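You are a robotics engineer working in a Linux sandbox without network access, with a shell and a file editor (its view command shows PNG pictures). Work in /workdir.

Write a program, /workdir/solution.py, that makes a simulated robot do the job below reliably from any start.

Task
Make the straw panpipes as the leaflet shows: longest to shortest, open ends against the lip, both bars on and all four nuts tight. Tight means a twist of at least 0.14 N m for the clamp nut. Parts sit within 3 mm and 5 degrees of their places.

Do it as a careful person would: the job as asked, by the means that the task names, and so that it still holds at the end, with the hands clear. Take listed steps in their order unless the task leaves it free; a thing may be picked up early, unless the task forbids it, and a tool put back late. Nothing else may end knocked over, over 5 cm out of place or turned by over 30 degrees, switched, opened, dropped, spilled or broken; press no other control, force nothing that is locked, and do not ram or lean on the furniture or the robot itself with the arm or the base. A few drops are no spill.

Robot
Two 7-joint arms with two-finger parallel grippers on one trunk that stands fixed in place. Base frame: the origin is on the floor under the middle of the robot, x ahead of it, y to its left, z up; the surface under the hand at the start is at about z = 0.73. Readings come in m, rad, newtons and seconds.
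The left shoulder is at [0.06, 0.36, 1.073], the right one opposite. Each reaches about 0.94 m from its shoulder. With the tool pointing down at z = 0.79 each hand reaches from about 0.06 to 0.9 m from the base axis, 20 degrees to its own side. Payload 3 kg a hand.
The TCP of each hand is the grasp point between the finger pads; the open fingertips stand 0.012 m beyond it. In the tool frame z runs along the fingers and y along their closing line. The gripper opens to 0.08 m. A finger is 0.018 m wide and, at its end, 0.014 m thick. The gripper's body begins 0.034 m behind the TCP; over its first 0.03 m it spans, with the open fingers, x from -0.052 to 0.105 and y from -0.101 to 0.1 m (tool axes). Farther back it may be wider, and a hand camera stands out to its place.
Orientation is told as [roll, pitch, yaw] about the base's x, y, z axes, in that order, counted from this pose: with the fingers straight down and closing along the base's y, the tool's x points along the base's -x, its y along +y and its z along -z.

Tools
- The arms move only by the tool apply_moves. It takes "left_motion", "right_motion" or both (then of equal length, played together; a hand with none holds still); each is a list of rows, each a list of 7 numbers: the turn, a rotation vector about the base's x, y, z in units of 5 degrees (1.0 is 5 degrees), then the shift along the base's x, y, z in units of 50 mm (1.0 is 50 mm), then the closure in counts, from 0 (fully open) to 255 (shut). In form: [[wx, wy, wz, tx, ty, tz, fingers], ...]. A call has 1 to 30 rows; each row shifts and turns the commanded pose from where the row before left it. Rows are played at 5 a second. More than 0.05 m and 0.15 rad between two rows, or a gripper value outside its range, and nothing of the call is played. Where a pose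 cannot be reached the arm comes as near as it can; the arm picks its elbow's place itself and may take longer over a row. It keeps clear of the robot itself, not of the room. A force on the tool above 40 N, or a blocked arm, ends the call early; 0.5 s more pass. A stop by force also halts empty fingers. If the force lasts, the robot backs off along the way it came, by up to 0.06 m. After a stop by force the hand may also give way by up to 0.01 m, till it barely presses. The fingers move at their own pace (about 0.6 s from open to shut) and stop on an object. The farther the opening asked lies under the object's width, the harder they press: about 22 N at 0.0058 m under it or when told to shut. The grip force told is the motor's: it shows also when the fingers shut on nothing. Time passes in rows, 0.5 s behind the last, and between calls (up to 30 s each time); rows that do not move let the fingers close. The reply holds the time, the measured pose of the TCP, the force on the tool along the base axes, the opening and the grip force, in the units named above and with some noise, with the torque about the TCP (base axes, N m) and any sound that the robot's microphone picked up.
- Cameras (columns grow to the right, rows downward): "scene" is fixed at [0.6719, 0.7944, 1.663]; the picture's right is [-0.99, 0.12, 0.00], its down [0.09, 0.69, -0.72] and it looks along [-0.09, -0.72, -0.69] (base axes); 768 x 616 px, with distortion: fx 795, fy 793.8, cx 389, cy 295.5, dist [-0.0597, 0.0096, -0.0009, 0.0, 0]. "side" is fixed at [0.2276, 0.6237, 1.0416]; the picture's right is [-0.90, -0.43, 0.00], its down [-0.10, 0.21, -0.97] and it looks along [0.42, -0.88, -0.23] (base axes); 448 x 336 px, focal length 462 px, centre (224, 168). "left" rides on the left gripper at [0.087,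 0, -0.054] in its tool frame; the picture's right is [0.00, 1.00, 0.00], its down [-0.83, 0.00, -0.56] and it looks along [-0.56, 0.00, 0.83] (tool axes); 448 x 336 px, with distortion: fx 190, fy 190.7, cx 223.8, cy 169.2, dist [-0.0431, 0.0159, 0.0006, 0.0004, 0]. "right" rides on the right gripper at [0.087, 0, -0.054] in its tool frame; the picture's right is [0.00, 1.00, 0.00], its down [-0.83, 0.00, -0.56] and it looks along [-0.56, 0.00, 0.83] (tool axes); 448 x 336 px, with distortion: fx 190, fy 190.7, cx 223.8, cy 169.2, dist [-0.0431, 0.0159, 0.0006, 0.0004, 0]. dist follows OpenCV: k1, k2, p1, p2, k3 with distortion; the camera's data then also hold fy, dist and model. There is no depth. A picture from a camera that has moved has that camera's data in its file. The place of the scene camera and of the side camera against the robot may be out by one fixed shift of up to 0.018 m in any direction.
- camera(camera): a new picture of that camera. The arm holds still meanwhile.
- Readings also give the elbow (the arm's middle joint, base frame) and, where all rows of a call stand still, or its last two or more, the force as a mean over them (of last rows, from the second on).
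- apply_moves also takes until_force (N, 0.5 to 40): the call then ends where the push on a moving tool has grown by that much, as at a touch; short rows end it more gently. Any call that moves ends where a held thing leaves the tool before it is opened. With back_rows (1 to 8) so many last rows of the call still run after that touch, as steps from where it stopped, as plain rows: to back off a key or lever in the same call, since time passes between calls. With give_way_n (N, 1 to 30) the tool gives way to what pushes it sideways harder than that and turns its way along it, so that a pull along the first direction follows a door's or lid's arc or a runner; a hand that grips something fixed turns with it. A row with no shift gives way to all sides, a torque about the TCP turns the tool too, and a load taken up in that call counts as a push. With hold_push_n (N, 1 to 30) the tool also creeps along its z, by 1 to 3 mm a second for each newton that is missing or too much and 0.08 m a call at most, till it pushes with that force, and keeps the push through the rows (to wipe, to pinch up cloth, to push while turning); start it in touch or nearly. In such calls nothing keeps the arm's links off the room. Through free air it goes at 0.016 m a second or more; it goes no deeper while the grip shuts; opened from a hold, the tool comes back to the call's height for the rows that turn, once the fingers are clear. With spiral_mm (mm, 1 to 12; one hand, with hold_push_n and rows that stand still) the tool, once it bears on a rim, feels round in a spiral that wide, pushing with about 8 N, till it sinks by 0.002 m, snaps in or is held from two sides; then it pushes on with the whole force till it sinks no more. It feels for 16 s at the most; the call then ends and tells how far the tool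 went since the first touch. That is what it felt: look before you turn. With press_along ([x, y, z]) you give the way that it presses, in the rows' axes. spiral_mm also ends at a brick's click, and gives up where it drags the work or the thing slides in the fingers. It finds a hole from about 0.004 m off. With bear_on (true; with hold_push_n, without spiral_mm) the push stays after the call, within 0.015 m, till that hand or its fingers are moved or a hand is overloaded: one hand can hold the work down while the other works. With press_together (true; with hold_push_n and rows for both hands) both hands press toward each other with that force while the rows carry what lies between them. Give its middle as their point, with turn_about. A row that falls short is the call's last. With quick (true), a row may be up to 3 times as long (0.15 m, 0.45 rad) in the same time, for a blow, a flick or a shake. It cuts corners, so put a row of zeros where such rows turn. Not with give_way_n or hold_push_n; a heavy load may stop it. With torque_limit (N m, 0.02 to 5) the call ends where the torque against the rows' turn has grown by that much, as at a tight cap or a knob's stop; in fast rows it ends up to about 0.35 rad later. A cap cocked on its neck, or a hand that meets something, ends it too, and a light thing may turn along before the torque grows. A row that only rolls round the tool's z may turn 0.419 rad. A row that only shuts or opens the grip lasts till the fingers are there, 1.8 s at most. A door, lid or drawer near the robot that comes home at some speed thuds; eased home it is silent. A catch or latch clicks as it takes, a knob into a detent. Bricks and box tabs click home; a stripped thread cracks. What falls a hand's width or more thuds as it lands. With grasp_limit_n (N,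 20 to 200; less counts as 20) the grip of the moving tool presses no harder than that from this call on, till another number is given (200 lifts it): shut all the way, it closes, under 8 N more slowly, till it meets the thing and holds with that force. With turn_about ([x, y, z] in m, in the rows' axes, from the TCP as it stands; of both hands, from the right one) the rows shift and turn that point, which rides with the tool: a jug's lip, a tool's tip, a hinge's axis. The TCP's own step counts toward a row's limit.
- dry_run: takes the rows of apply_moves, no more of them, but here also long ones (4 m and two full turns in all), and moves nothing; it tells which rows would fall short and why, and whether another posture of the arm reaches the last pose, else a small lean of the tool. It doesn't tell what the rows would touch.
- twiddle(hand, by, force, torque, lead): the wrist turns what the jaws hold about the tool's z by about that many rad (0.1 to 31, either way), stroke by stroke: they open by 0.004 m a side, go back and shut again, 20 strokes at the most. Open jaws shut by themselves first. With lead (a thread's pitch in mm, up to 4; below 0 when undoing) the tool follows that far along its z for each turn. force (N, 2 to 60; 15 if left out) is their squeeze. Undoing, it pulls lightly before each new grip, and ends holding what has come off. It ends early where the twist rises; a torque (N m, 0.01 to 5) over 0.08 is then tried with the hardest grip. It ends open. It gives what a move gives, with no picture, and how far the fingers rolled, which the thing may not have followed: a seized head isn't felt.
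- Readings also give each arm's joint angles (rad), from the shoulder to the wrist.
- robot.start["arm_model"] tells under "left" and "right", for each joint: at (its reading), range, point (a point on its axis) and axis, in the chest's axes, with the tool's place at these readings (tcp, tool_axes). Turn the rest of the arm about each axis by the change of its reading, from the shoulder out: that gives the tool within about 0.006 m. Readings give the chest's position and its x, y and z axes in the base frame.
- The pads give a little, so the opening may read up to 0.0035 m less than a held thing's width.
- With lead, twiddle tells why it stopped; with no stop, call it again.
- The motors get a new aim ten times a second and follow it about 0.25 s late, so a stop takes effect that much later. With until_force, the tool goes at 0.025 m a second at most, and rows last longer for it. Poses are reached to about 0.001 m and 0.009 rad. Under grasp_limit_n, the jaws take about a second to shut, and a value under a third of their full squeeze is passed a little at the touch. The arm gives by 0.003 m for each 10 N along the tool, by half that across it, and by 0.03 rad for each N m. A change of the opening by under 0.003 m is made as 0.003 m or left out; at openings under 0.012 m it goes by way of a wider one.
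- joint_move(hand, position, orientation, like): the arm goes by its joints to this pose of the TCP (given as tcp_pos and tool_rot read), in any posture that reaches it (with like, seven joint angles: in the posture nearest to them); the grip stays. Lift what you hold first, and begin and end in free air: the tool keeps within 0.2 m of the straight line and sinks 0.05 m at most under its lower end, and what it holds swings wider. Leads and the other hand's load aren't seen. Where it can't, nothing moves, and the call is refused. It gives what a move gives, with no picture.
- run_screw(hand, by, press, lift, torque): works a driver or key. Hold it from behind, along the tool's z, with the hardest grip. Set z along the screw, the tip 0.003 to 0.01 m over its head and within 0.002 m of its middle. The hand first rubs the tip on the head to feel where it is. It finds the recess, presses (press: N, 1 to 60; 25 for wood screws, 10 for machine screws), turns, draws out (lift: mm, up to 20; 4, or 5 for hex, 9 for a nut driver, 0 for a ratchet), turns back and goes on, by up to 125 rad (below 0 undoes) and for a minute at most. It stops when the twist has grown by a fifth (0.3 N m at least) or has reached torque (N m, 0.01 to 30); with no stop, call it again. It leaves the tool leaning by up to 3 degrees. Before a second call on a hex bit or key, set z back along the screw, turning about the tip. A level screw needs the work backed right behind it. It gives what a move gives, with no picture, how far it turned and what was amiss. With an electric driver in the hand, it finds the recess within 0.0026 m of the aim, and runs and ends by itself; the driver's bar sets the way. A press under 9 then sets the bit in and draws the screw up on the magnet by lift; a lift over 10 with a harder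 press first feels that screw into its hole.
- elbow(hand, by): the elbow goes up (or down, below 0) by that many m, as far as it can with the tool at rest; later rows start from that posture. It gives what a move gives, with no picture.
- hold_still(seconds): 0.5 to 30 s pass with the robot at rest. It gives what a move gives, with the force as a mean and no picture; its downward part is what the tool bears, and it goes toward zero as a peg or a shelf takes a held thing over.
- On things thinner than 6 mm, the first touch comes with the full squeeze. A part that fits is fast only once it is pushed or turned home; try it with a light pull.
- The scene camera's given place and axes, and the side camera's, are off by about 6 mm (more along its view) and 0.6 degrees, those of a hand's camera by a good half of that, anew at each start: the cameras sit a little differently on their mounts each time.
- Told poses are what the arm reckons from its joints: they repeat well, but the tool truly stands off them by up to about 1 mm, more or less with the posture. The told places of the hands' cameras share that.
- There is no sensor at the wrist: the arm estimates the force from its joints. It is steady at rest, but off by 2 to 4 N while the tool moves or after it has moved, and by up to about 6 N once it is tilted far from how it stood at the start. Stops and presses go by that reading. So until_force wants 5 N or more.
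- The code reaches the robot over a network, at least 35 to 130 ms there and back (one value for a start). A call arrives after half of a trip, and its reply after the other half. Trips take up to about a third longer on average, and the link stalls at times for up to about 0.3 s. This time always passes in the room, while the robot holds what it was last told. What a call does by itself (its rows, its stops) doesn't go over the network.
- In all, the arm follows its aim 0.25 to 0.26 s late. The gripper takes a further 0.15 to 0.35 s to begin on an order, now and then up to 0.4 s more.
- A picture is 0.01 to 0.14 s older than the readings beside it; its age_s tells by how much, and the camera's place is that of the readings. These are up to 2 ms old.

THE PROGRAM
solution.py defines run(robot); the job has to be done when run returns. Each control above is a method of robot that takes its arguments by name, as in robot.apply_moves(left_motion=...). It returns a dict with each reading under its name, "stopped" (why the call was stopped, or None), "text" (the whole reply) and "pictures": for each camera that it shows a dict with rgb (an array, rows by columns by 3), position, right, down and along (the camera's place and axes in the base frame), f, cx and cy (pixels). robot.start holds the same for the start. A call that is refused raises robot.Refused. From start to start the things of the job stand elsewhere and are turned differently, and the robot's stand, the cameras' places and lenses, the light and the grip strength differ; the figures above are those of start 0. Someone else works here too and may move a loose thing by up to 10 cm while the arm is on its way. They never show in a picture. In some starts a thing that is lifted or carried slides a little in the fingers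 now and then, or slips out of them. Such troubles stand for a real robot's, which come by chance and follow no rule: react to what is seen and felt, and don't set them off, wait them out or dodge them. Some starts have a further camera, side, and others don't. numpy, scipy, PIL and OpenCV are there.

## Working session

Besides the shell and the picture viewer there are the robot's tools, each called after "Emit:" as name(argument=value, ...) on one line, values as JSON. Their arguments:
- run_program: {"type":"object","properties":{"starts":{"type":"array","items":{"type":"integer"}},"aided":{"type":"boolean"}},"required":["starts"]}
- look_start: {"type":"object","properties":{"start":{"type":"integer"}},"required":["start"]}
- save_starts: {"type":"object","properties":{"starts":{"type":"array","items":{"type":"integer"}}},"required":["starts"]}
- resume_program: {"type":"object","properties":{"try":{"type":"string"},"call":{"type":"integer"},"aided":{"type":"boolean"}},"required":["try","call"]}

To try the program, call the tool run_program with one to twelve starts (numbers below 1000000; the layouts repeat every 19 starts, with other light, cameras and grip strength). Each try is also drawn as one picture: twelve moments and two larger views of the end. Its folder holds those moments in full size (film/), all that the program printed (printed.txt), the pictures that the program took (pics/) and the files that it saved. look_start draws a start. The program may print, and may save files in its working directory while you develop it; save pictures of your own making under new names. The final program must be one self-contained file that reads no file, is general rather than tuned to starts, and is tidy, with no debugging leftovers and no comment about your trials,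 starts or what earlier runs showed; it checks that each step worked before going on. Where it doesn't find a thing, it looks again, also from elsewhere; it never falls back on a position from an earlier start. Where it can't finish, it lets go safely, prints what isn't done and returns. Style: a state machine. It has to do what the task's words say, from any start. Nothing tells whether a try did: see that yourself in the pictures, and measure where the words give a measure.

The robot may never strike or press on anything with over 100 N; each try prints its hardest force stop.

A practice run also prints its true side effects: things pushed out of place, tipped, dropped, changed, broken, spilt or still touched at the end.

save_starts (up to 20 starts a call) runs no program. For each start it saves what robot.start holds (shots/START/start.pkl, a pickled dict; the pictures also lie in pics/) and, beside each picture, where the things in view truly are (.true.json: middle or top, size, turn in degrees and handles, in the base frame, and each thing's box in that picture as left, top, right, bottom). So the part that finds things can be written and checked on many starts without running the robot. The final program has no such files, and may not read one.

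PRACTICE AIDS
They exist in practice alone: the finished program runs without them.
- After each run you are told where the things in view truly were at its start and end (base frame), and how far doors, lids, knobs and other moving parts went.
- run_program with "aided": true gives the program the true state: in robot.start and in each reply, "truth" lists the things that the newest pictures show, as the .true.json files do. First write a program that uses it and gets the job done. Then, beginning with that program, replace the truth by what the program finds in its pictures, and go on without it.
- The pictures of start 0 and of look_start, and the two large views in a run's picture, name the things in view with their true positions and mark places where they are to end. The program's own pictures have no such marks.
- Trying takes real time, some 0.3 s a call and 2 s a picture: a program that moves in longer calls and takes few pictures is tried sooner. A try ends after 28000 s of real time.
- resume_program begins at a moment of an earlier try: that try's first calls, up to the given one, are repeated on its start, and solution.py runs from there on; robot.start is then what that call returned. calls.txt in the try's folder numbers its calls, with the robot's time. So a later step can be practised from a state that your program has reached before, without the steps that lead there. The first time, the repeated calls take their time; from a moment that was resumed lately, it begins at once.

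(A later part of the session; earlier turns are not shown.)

View /tmp/m0.png

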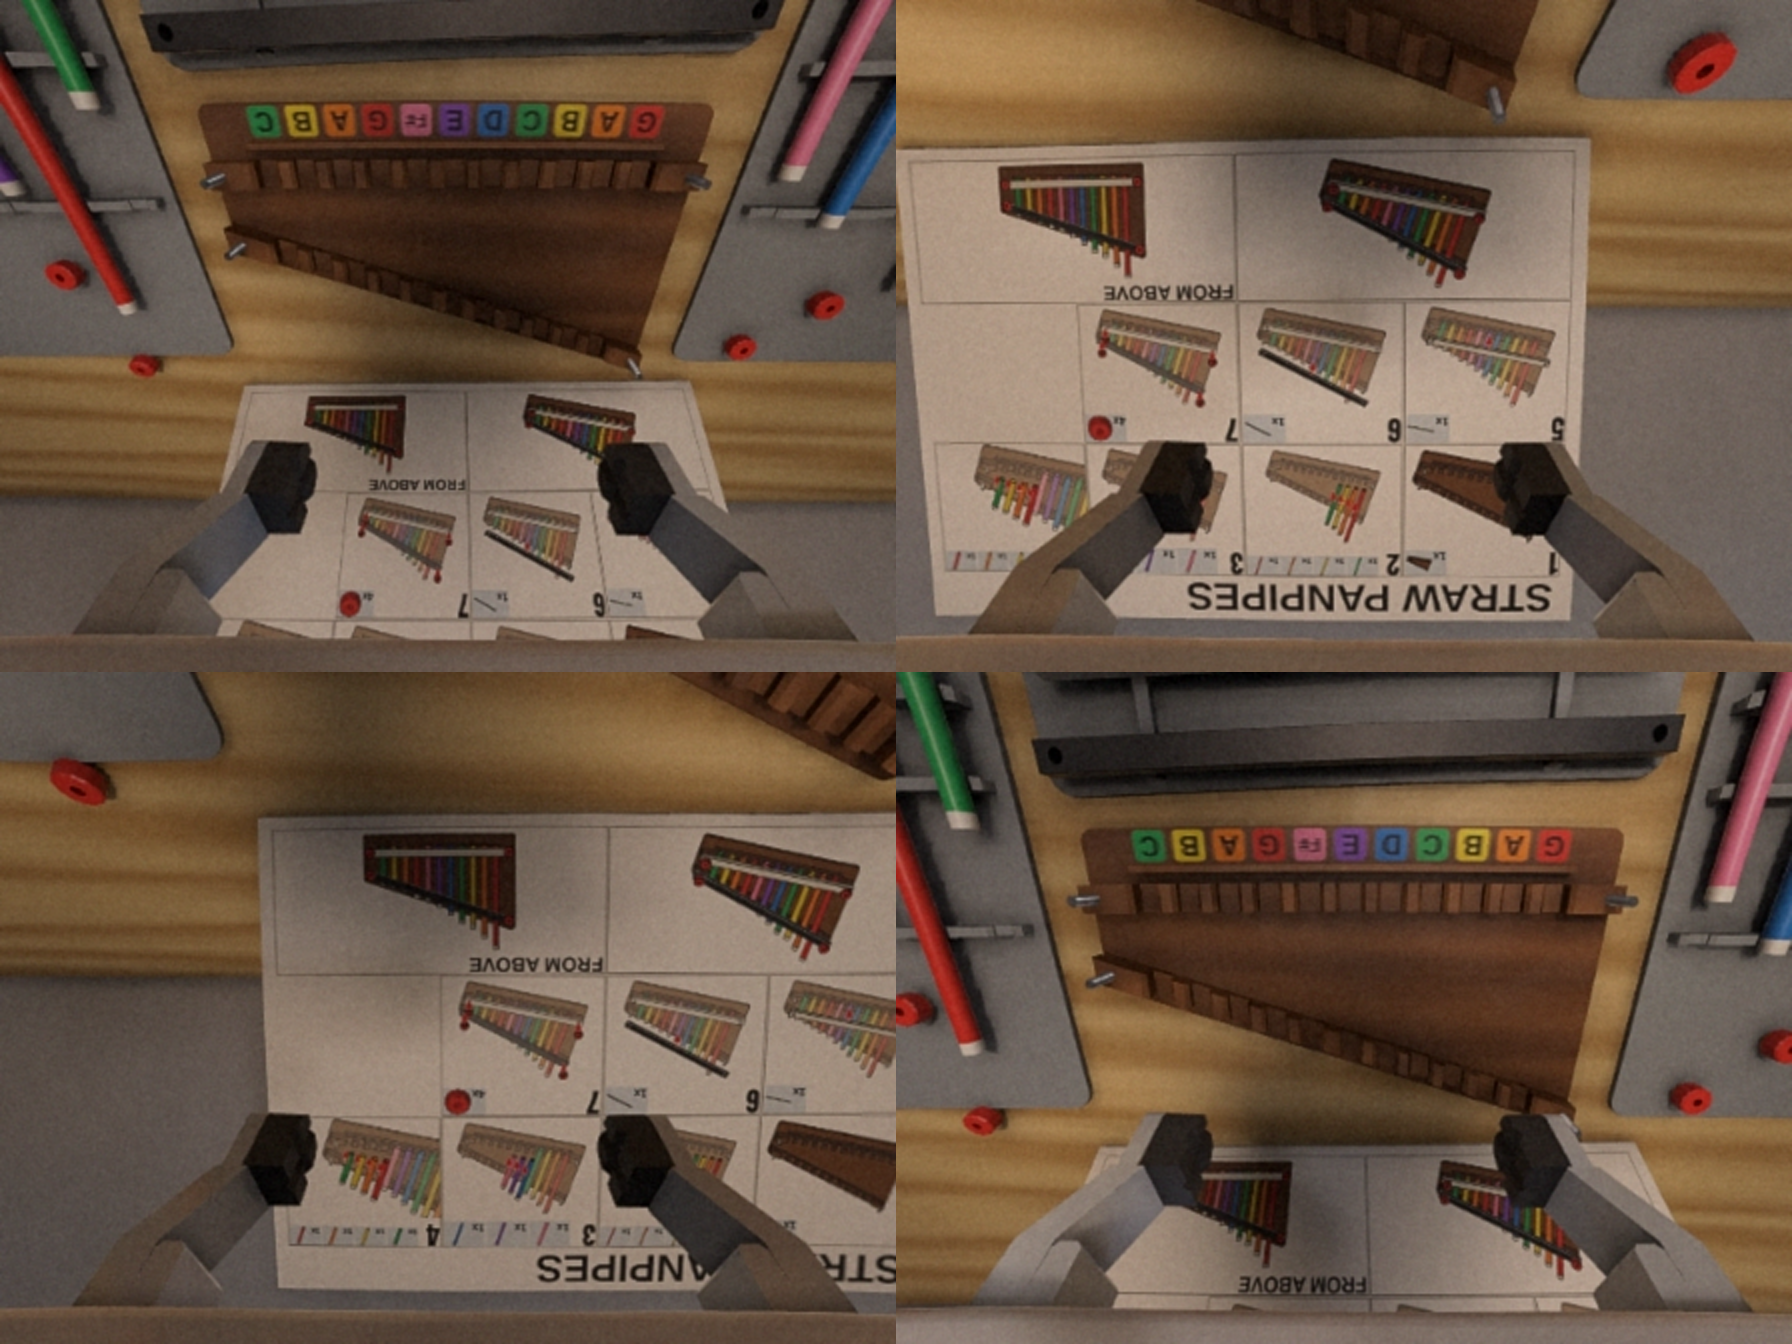

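View /tmp/m1.png

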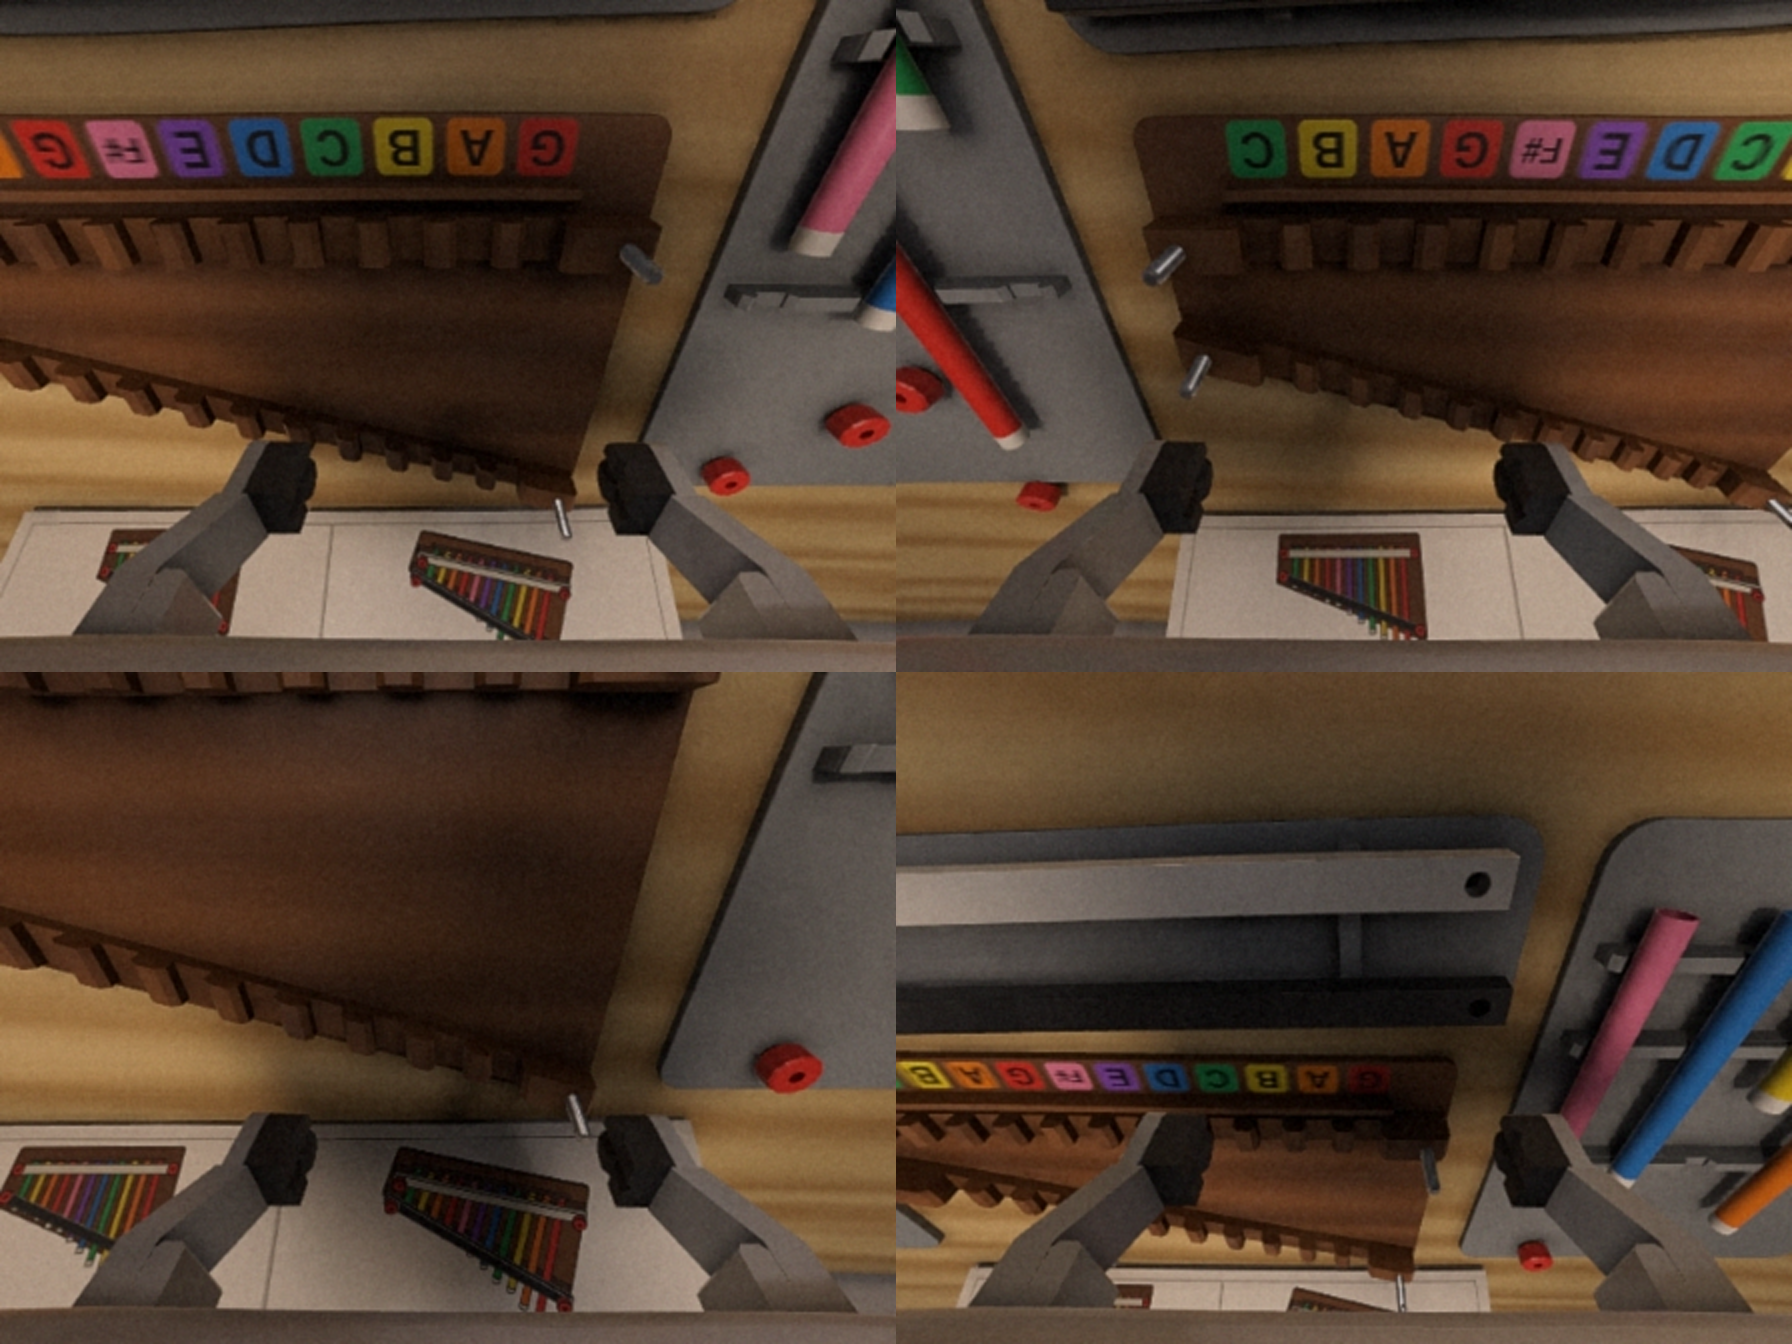

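View /tmp/m2.png

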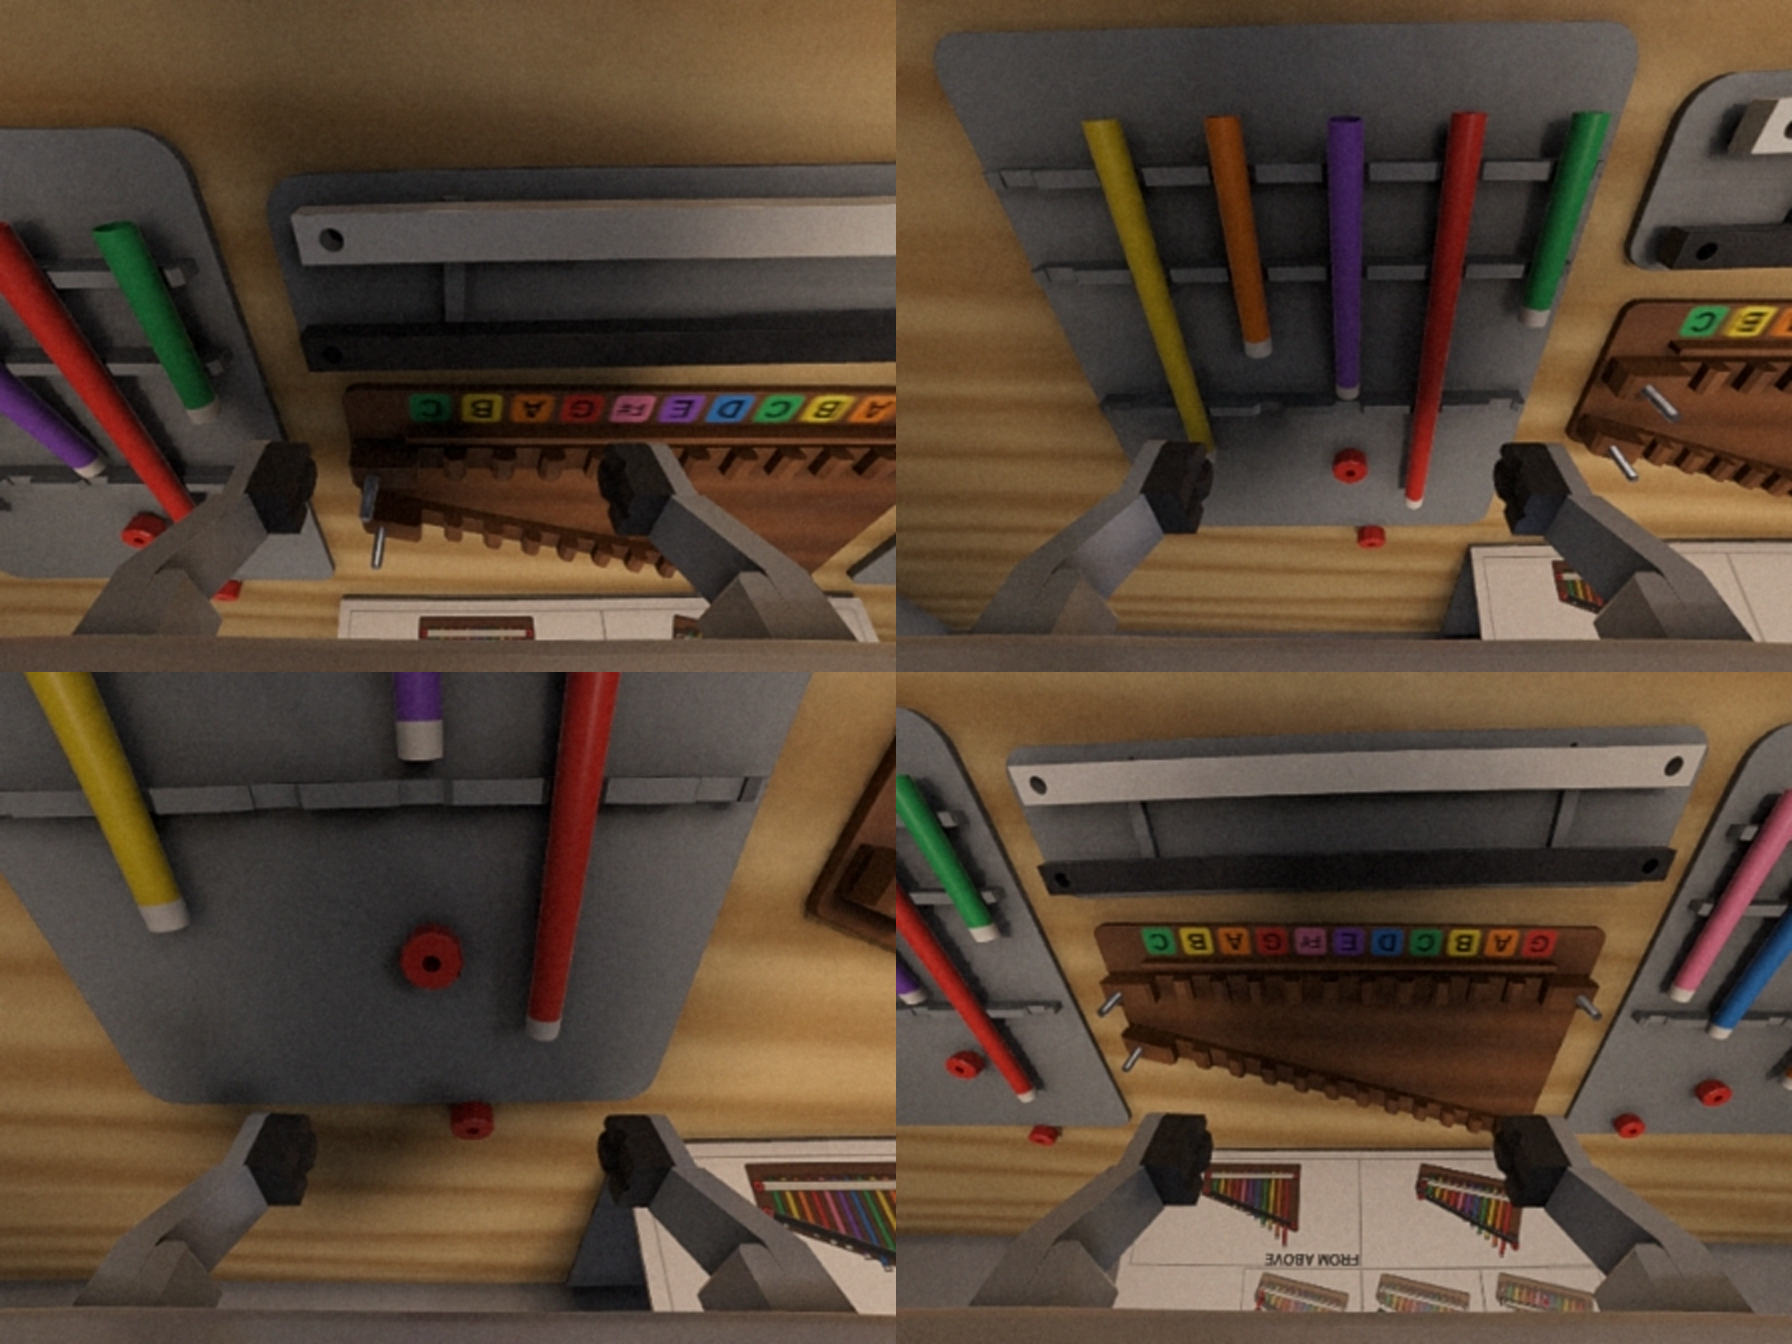

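View /workdir/runs/003_start0/film.png

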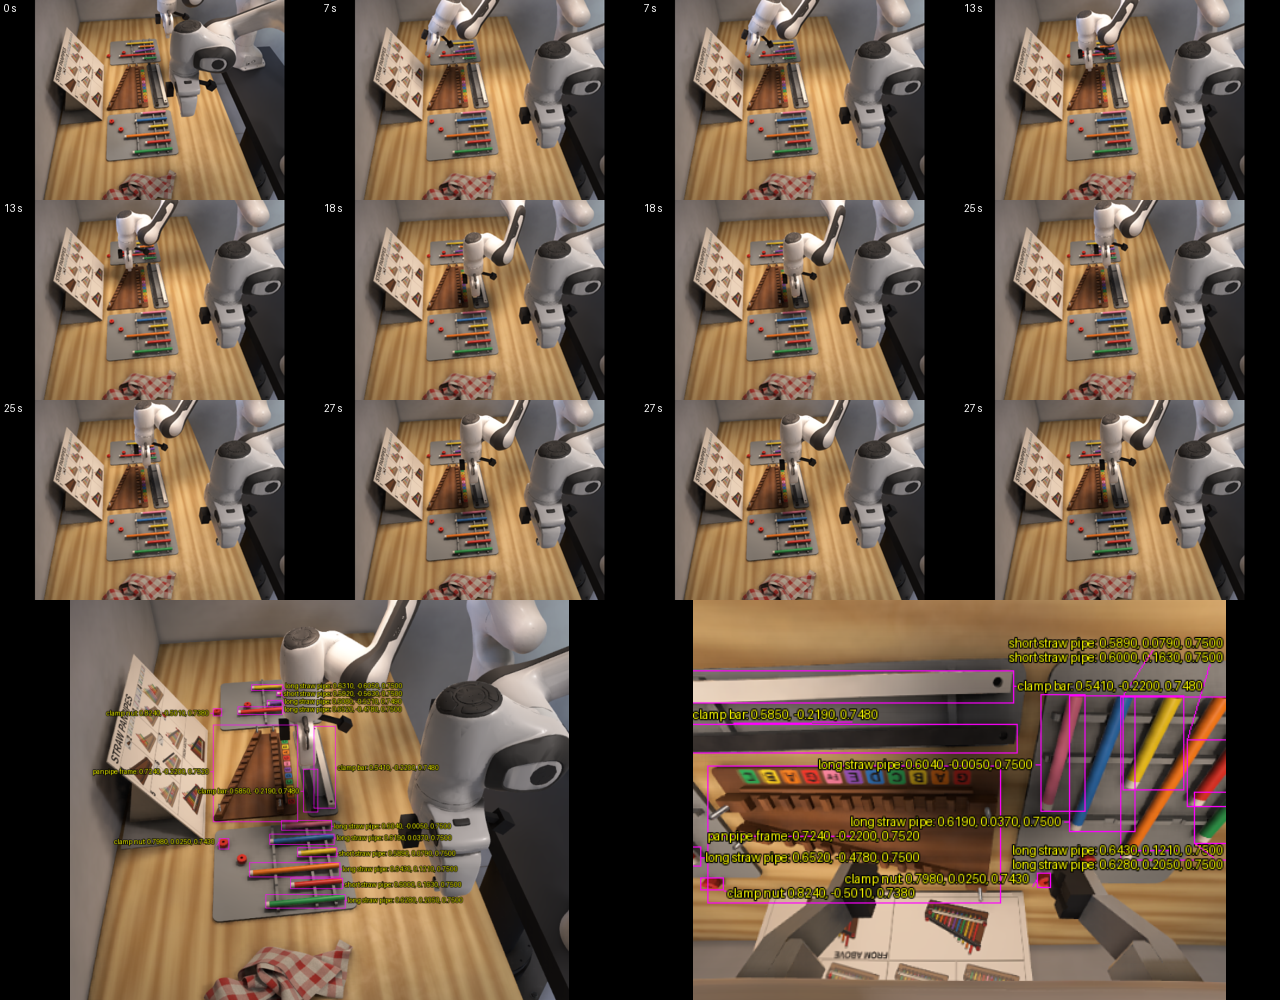

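```bash
cd /workdir; cat > dev/ex.py <<'E'
import numpy as np, time, pickle
from scipy.spatial.transform import Rotation as Ro
np.set_printoptions(precision=4,suppress=True,linewidth=160)
R0=np.diag([-1.,1,-1])
def rot(r,p,y): return Ro.from_euler('xyz',[r,p,y],degrees=True).as_matrix()@R0
class A:
    def __init__(s,robot):
        s.r=robot; s.last=robot.start; s.n=0; s.pics=[]
        s.cmd={h:s.pose(h) for h in('left','right')}
    def pose(s,h): return np.array(s.last[h+'_tcp_pos']), Ro.from_euler('xyz',s.last[h+'_tool_rot']).as_matrix()@R0
    def err(s,h):
        p,R=s.pose(h); return (p-s.cmd[h][0])*1000, Ro.from_matrix(R@s.cmd[h][1].T).as_rotvec()*1000
    def go(s,h,p,R,g=0,tail=0,step=0.04,**k):
        p0,Ra=s.cmd[h]; d=np.array(p)-p0; w=Ro.from_matrix(R@Ra.T).as_rotvec()
        n=int(max(1,np.ceil(np.linalg.norm(d)/step),np.ceil(np.linalg.norm(w)/0.12)))
        rows=[[*(w/n/np.radians(5)),*(d/n/0.05),g]]*n+[[0]*6+[g]]*tail
        t=time.time(); s.last=s.r.apply_moves(**{h+'_motion':[list(map(float,r)) for r in rows]},**k)
        s.cmd[h]=(np.array(p,float),R)
        print('go',h,np.round(p,4),'err',*s.err(h),s.last['stopped'],'F',s.last[h+'_contact_force'],s.last[h+'_torque'],'w',s.last[h+'_grip_width'],s.last[h+'_gripper_force'],round(time.time()-t,2),s.last['t'])
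    def hold(s,h,t):
        s.last=s.r.hold_still(seconds=t); print('hold',*s.err(h),'F',s.last[h+'_contact_force'],s.last[h+'_torque'],s.last['t'])
    def cam(s,h):
        r=s.r.camera(camera=h); s.pics.append((h,r['pictures'][h],s.last))
E
cat > solution.py <<'E'
exec(open('/workdir/dev/ex.py').read())
def run(robot):
    a=A(robot); h='right'
    a.go('left',[0.45,0.35,1.05],rot(0,0,0))
    a.go(h,[0.70,-0.22,0.85],rot(0,0,0))
    for i in range(3): a.hold(h,0.5)
    a.go(h,[0.70,-0.22,0.85],rot(0,0,0))
    for k in range(1,4): a.go(h,[0.70+0.0003*k,-0.22,0.85],rot(0,0,0))
    for k in range(1,4): a.go(h,[0.7009,-0.22+0.0003*k,0.85],rot(0,0,0))
    for k in range(1,6): a.go(h,[0.7009,-0.2191,0.85],rot(0,0,0.1*k))
    a.hold(h,2)
    def look(t,dist,yaw,el):
        R=rot(0,el,yaw); al=R@np.array([-0.56,0,0.83]); al/=np.linalg.norm(al)
        p=np.array(t)-al*dist-R@np.array([0.087,0,-0.054])
        a.go(h,p,R,tail=2); a.hold(h,0.5); a.cam(h)
    for t,d,y,e in [((0.68,-0.22,0.74),0.22,0,20),((0.68,-0.22,0.74),0.22,0,0),((0.68,-0.22,0.74),0.22,-45,0),((0.68,-0.22,0.74),0.22,-85,0),
        ((0.68,-0.33,0.74),0.16,-45,0),((0.68,-0.33,0.74),0.16,0,0),((0.68,-0.33,0.74),0.16,0,20),((0.68,-0.33,0.74),0.16,45,0),((0.68,-0.33,0.74),0.16,90,0),((0.68,-0.33,0.74),0.16,135,10),((0.68,-0.33,0.74),0.16,180,10),
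        ((0.68,-0.22,0.74),0.2,180,10),((0.68,-0.12,0.74),0.16,180,15),((0.68,-0.12,0.74),0.16,135,10),((0.68,-0.12,0.74),0.16,90,0),((0.68,-0.12,0.74),0.16,45,0),((0.68,-0.12,0.74),0.16,0,0),((0.68,-0.12,0.74),0.16,0,20),
        ((0.78,-0.12,0.74),0.16,0,0),((0.78,-0.12,0.74),0.16,45,0),((0.74,-0.22,0.74),0.16,0,0),((0.58,-0.22,0.74),0.22,0,20),((0.57,-0.1,0.74),0.16,0,20),((0.57,-0.34,0.74),0.16,0,20)]:
        look(t,d,y,e)
    a.go(h,[0.6,-0.3,0.95],rot(0,0,0))
    for g in (100,150,180,200,220,240,255):
        a.go(h,[0.6,-0.3,0.95],rot(0,0,0),g); a.cam(h)
    # look at the right gripper with the left camera
    a.go(h,[0.5,-0.08,0.93],rot(0,0,0),180)
    a.go('left',[0.5,0.12,0.95],rot(0,-50,-90)); a.cam('left')
    a.go(h,[0.5,-0.12,0.93],rot(0,0,90),180); a.cam('left')
    pickle.dump(a.pics,open('pics2.pkl','wb'))
E
```

```text
(no output)
```

Emit:
run_program(starts=[0], aided=true)

```text
start 0: the program ran to its end; ended at 115 s after 110 calls; force stops 0; side effects: none; picture: runs/004_start0/film.png
truly, at the start (base frame, m): panpipe frame middle [0.724, -0.22, 0.752], turned -90.0 degrees; long straw pipe middle [0.652, -0.478, 0.75], turned -89.0 degrees; long straw pipe middle [0.643, 0.121, 0.75], turned -90.0 degrees; long straw pipe middle [0.631, -0.605, 0.75], turned -89.0 degrees; long straw pipe middle [0.628, 0.205, 0.75], turned -90.0 degrees; long straw pipe middle [0.619, 0.037, 0.75], turned -90.0 degrees; long straw pipe middle [0.608, -0.521, 0.749], turned -89.0 degrees; long straw pipe middle [0.604, -0.005, 0.75], turned -90.0 degrees; short straw pipe middle [0.6, 0.163, 0.75], turned -90.0 degrees; short straw pipe middle [0.592, -0.563, 0.75], turned -89.0 degrees; short straw pipe middle [0.589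, 0.079, 0.75], turned -90.0 degrees; short straw pipe middle [0.583, -0.437, 0.75], turned -89.0 degrees; clamp bar middle [0.541, -0.22, 0.748], turned -88.0 degrees; clamp bar middle [0.585, -0.219, 0.748], turned -88.0 degrees; clamp nut middle [0.798, 0.025, 0.743], turned -90.0 degrees; clamp nut middle [0.824, -0.501, 0.738], turned -47.0 degrees
truly, at the end (base frame, m): panpipe frame middle [0.724, -0.22, 0.752], turned -90.0 degrees; long straw pipe middle [0.652, -0.478, 0.75], turned -89.0 degrees; long straw pipe middle [0.643, 0.121, 0.75], turned -90.0 degrees; long straw pipe middle [0.631, -0.605, 0.75], turned -89.0 degrees; long straw pipe middle [0.628, 0.205, 0.75], turned -90.0 degrees; long straw pipe middle [0.619, 0.037, 0.75], turned -90.0 degrees; long straw pipe middle [0.608, -0.521, 0.749], turned -89.0 degrees; long straw pipe middle [0.604, -0.005, 0.75], turned -90.0 degrees; short straw pipe middle [0.6, 0.163, 0.75], turned -90.0 degrees; short straw pipe middle [0.592, -0.563, 0.75], turned -89.0 degrees; short straw pipe middle [0.589, 0.079, 0.75], turned -90.0 degrees; short straw pipe middle [0.583, -0.437, 0.75], turned -89.0 degrees; clamp bar middle [0.541, -0.22, 0.748], turned -88.0 degrees; clamp bar middle [0.585, -0.219, 0.748], turned -88.0 degrees; clamp nut middle [0.798, 0.025, 0.743], turned -90.0 degrees; clamp nut middle [0.824, -0.501, 0.738], turned -47.0 degrees
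.995 ] None F [-0.2, 0.8, 3.2] [-0.06, 0.1, 0.12] w 0.0801 0.2 1.38 85.3
hold [-1.3118 -0.9     0.4657] [-4.997  -2.0075  2.995 ] F [-0.2, 0.9, 3.2] [-0.06, 0.1, 0.12] 86.3
go right [ 0.59  -0.22   0.873] err [-1.0334 -1.1     0.5411] [-2.8205  2.9313  3.0302] None F [-1.4, 0.4, 2.1] [0.06, -0.03, 0.1] w 0.0801 0.0 1.05 88.2
hold [-1.0334 -1.1     0.4411] [-2.8205  2.9313  3.0302] F [-1.4, 0.4, 2.0] [0.07, -0.02, 0.1] 89.2
go right [ 0.5946 -0.1     0.8147] err [-1.7564 -0.7    -0.1431] [-2.8205  2.9313  3.0302] None F [-0.5, -0.6, 2.2] [0.11, -0.04, 0.01] w 0.0801 0.0 1.07 91.1
hold [-1.8564 -0.7    -0.0431] [-2.8205  2.9313  3.0302] F [-0.4, -0.5, 2.3] [0.1, -0.03, 0.01] 92.1
go right [ 0.5946 -0.34    0.8147] err [-2.0564 -0.8     0.2569] [-1.8807  1.9323  2.6859] None F [-0.4, -1.9, 3.5] [0.26, -0.01, 0.03] w 0.0801 0.1 1.29 94.4
hold [-2.0564 -0.5     0.1569] [-1.8807  1.9323  2.6859] F [-0.4, -2.0, 3.5] [0.27, -0.01, 0.02] 95.4
go right [ 0.6  -0.3   0.95] err [-1.5 -1.   0.7] [-3.998 -2.004  1.996] None F [-2.2, -0.9, 2.8] [0.15, -0.11, 0.09] w 0.0801 0.1 0.92 97.0
go right [ 0.6  -0.3   0.95] err [-1.5 -0.9  0.2] [-3.998 -2.004  1.996] None F [-2.2, -0.5, 3.3] [0.12, -0.08, 0.08] w 0.049 0.0 0.8 98.3
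go right [ 0.6  -0.3   0.95] err [-1.5 -0.9  0.2] [-3.998 -2.004  1.996] None F [-2.2, -0.5, 3.3] [0.12, -0.08, 0.09] w 0.0329 0.1 0.71 99.5
go right [ 0.6  -0.3   0.95] err [-1.5 -0.9  0.2] [-3.998 -2.004  1.996] None F [-2.2, -0.5, 3.3] [0.12, -0.08, 0.08] w 0.0241 0.1 0.61 100.6
go right [ 0.6  -0.3   0.95] err [-1.5 -0.9  0.2] [-3.998 -2.004  1.996] None F [-2.3, -0.5, 3.2] [0.13, -0.08, 0.08] w 0.0171 0.0 0.57 101.6
go right [ 0.6  -0.3   0.95] err [-1.5 -0.9  0.2] [-3.998 -2.004  1.996] None F [-2.2, -0.5, 3.2] [0.12, -0.07, 0.09] w 0.0109 0.2 0.69 102.8
go right [ 0.6  -0.3   0.95] err [-1.5 -0.9  0.2] [-3.998 -2.004  1.996] None F [-2.2, -0.5, 3.3] [0.12, -0.08, 0.09] w 0.0038 0.0 0.81 104.3
go right [ 0.6  -0.3   0.95] err [-1.5 -0.9  0.2] [-3.998 -2.004  1.996] None F [-2.2, -0.5, 3.2] [0.13, -0.08, 0.09] w 0.0 17.6 0.76 105.6
go right [ 0.5  -0.08  0.93] err [-2.4 -0.6 -0.3] [-5.    -2.    -0.005] None F [-1.0, -0.3, 1.3] [0.15, 0.01, 0.09] w 0.0241 0.1 1.24 107.7
go left [0.5  0.12 0.95] err [ 0.  -0.4  0.6] [-0.3471 -4.4977  0.1594] None F [-0.8, 2.7, -1.0] [-0.45, -0.03, 0.26] w 0.0801 0.2 2.16 111.2
go right [ 0.5  -0.12  0.93] err [-1.2 -1.4  0.1] [0.     0.     7.2037] None F [-1.8, -0.8, 1.5] [0.13, 0.0, 0.21] w 0.0241 0.0 2.04 114.7
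```

```bash
cd /workdir; head -40 runs/004_start0/printed.txt | cut -c1-170; cat > /tmp/a.py <<'E'
import pickle,cv2,numpy as np,glob
P=pickle.load(open('runs/004_start0/pics2.pkl','rb'))
ims=[p[1]['rgb'][...,::-1].copy() for p in P]
for i,m in enumerate(ims): cv2.putText(m,str(i),(5,325),0,0.7,(0,255,255),2)
cv2.imwrite('/tmp/m0.png',np.vstack([np.hstack(ims[4*k:4*k+4]) for k in range(6)]))
def up(m,f=3): return cv2.resize(m,None,fx=f,fy=f,interpolation=cv2.INTER_CUBIC)
g=lambda m:(255*(m/255.)**0.6).astype(np.uint8)
cv2.imwrite('/tmp/m1.png',np.vstack([np.hstack([up(g(ims[i])[180:336,124:324],3) for i in (26,28,30)]),np.hstack([up(g(ims[i])[80:330,74:374],3) for i in (31,32)])]))
E
python3 /tmp/a.py
```

```text
go left [0.45 0.35 1.05] err [ 0.1 -0.6  0.2] [-2.    -2.    -0.002] None F [-0.4, 1.2, 1.2] [-0.15, -0.05, -0.05] w 0.0801 0.1 0.93 1.4
go right [ 0.7  -0.22  0.85] err [-0.3 -0.2  0.2] [-2.     4.     0.004] None F [-0.6, 1.4, 0.6] [-0.06, 0.07, 0.15] w 0.0801 0.0 1.24 3.4
hold [-0.6 -0.5 -0.1] [0. 0. 0.] F [-0.5, 1.5, 0.7] [-0.05, 0.12, 0.16] 4.4
hold [-0.6 -0.5 -0.2] [0. 0. 0.] F [-0.4, 1.5, 0.7] [-0.06, 0.12, 0.17] 5.5
hold [-0.6 -0.5 -0.1] [0. 0. 0.] F [-0.5, 1.5, 0.6] [-0.06, 0.11, 0.17] 6.5
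go right [ 0.7  -0.22  0.85] err [-0.6 -0.5 -0.1] [0. 0. 0.] None F [-0.5, 1.5, 0.6] [-0.06, 0.12, 0.17] w 0.0801 0.1 0.48 7.3
go right [ 0.7003 -0.22    0.85  ] err [ 0.1 -0.6 -0.1] [0. 0. 0.] None F [-1.0, 1.0, 0.5] [-0.02, 0.08, 0.15] w 0.0801 0.0 0.48 8.1
go right [ 0.7006 -0.22    0.85  ] err [-0.3 -0.6 -0.3] [0. 0. 0.] None F [-1.0, 1.0, 0.3] [-0.02, 0.07, 0.16] w 0.0801 0.1 0.48 8.8
go right [ 0.7009 -0.22    0.85  ] err [-0.5 -0.6 -0.2] [0. 0. 0.] None F [-1.0, 1.0, 0.4] [-0.02, 0.07, 0.15] w 0.0801 0.2 0.51 9.6
go right [ 0.7009 -0.2197  0.85  ] err [-0.5 -0.9 -0.2] [0. 0. 0.] None F [-1.0, 1.0, 0.4] [-0.02, 0.08, 0.15] w 0.0801 0.1 0.5 10.4
go right [ 0.7009 -0.2194  0.85  ] err [-0.5 -0.1 -0.1] [0. 0. 0.] None F [-1.2, 0.9, 0.3] [-0.02, 0.07, 0.14] w 0.0801 0.2 0.5 11.1
go right [ 0.7009 -0.2191  0.85  ] err [-0.5 -0.5 -0.2] [0. 0. 0.] None F [-1.2, 0.9, 0.3] [-0.02, 0.07, 0.14] w 0.0801 0.1 0.83 11.9
go right [ 0.7009 -0.2191  0.85  ] err [-0.5 -0.5 -0.1] [ 0.      0.     -1.7453] None F [-1.2, 0.9, 0.2] [-0.02, 0.06, 0.14] w 0.0801 0.1 0.5 12.7
go right [ 0.7009 -0.2191  0.85  ] err [-0.5 -0.5 -0.1] [ 0.      0.     -3.4907] None F [-1.1, 0.9, 0.3] [-0.02, 0.07, 0.14] w 0.0801 0.0 0.61 13.6
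go right [ 0.7009 -0.2191  0.85  ] err [-0.5 -0.5 -0.1] [ 0.     0.    -5.236] None F [-1.2, 1.0, 0.2] [-0.02, 0.07, 0.14] w 0.0801 0.1 0.52 14.4
go right [ 0.7009 -0.2191  0.85  ] err [-0.5 -0.5 -0.1] [0.     0.     2.0187] None F [-1.5, 0.5, 0.8] [0.04, 0.03, 0.12] w 0.0801 0.0 0.5 15.2
go right [ 0.7009 -0.2191  0.85  ] err [-0.5 -0.5 -0.1] [0.     0.     0.2734] None F [-1.5, 0.6, 0.7] [0.03, 0.03, 0.12] w 0.0801 0.0 0.51 15.9
hold [-0.5 -0.5 -0.1] [0.     0.     0.2734] F [-1.5, 0.5, 0.7] [0.04, 0.02, 0.12] 18.5
go right [ 0.69  -0.22   0.873] err [-0.2334 -0.4     0.0411] [-0.0098  3.9341  5.    ] None F [-1.2, 0.4, 1.4] [0.01, -0.08, 0.09] w 0.0801 0.1 1.38 20.1
hold [-0.1334 -0.5     0.0411] [-0.0029  1.9341  3.    ] F [-1.1, 0.4, 1.4] [0.02, -0.08, 0.09] 21.1
go right [ 0.644  -0.22    0.8684] err [-0.6537 -0.3     0.7278] [ 2.     2.    -0.002] None F [-0.7, -0.7, 2.6] [0.21, 0.05, 0.12] w 0.0801 0.0 0.95 22.7
hold [-0.5537 -0.3     0.5278] [0. 4. 0.] F [-0.7, -0.7, 2.6] [0.22, 0.05, 0.11] 23.8
go right [ 0.6545 -0.1945  0.8684] err [-0.4114 -0.6886  0.5278] [ 4.9504  2.1198 -0.6068] None F [-2.5, 0.1, 0.7] [0.05, -0.03, 0.12] w 0.0801 0.0 1.4 26.2
hold [-0.4114 -0.6886  0.5278] [4.9483 2.1248 1.3932] F [-2.5, 0.1, 0.6] [0.05, -0.03, 0.12] 27.3
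go right [ 0.6769 -0.1841  0.8684] err [-0.5584 -0.7091 -0.1722] [-1.7285 -3.1642  1.5329] None F [-1.5, -1.5, 0.7] [0.16, -0.12, 0.14] w 0.0801 0.1 1.28 29.7
hold [-0.5584 -0.7091 -0.1722] [-1.7285 -3.1642  1.5329] F [-1.5, -1.5, 0.7] [0.16, -0.12, 0.15] 30.8
go right [ 0.6782 -0.3282  0.8186] err [-0.8406 -1.0594  0.1657] [-1.4153 -1.4131 -1.6018] None F [-2.1, -0.1, 2.5] [0.04, -0.17, 0.12] w 0.0801 0.0 1.3 33.0
hold [-0.8406 -1.0594  0.3657] [-1.4153 -1.4131 -1.6018] F [-2.1, -0.1, 2.5] [0.03, -0.16, 0.12] 34.1
go right [ 0.6775 -0.33    0.8186] err [-0.8118 -0.8     0.1657] [-3.0015 -0.9955 -3.0015] None F [0.4, -1.2, 2.1] [0.18, 0.13, 0.12] w 0.0801 0.0 1.4 36.5
hold [-0.8118 -0.8     0.1657] [-3.0015 -0.9955 -3.0015] F [0.5, -1.1, 2.1] [0.18, 0.14, 0.11] 37.6
go right [ 0.7046 -0.33    0.8147] err [-0.6564 -1.3    -0.1431] [ 3.7589 -0.0621  0.632 ] None F [-0.8, 0.5, 1.0] [0.08, 0.03, 0.1] w 0.0801 0.0 1.0 39.2
hold [-0.6564 -1.3    -0.0431] [ 2.8222 -2.063   0.9768] F [-0.8, 0.5, 0.9] [0.08, 0.04, 0.1] 40.3
go right [ 0.6782 -0.3318  0.8186] err [-0.6406 -0.7406  0.0657] [-1.4131 -1.4153  1.6018] None F [0.7, -1.8, 0.7] [0.31, 0.24, 0.23] w 0.0801 0.1 1.68 42.9
hold [-0.6406 -0.8406  0.0657] [-1.4131 -1.4153  1.6018] F [0.7, -1.8, 0.6] [0.32, 0.24, 0.23] 44.0
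go right [ 0.68   -0.3325  0.8186] err [-0.3    -1.2118  0.4657] [ 0.0002 -2.      0.2037] None F [-0.2, -0.2, 2.3] [0.04, 0.09, 0.04] w 0.0801 0.0 1.44 46.5
hold [-0.3    -1.1118  0.4657] [ 0.0003 -3.      0.2037] F [-0.3, -0.2, 2.3] [0.06, 0.09, 0.04] 47.5
go right [ 0.6721 -0.3221  0.8179] err [-0.3774 -0.8226 -0.1718] [5.3035 2.5238 2.1474] None F [-0.7, 0.5, 0.5] [-0.03, 0.1, 0.09] w 0.0801 0.1 1.45 50.0
hold [-0.3774 -0.8226 -0.1718] [5.3035 2.5238 2.1474] F [-0.7, 0.5, 0.4] [-0.02, 0.09, 0.1] 51.0
go right [ 0.6688 -0.33    0.8179] err [-0.5957 -0.2     0.1282] [ 1.9701  0.5314 -1.2459] None F [-2.1, -0.9, 1.2] [0.13, -0.14, 0.03] w 0.0801 0.0 1.4 53.4
hold [-0.4957 -0.2     0.2282] [ 1.9701  0.5314 -1.2459] F [-2.2, -0.8, 1.2] [0.13, -0.14, 0.03] 54.5
```

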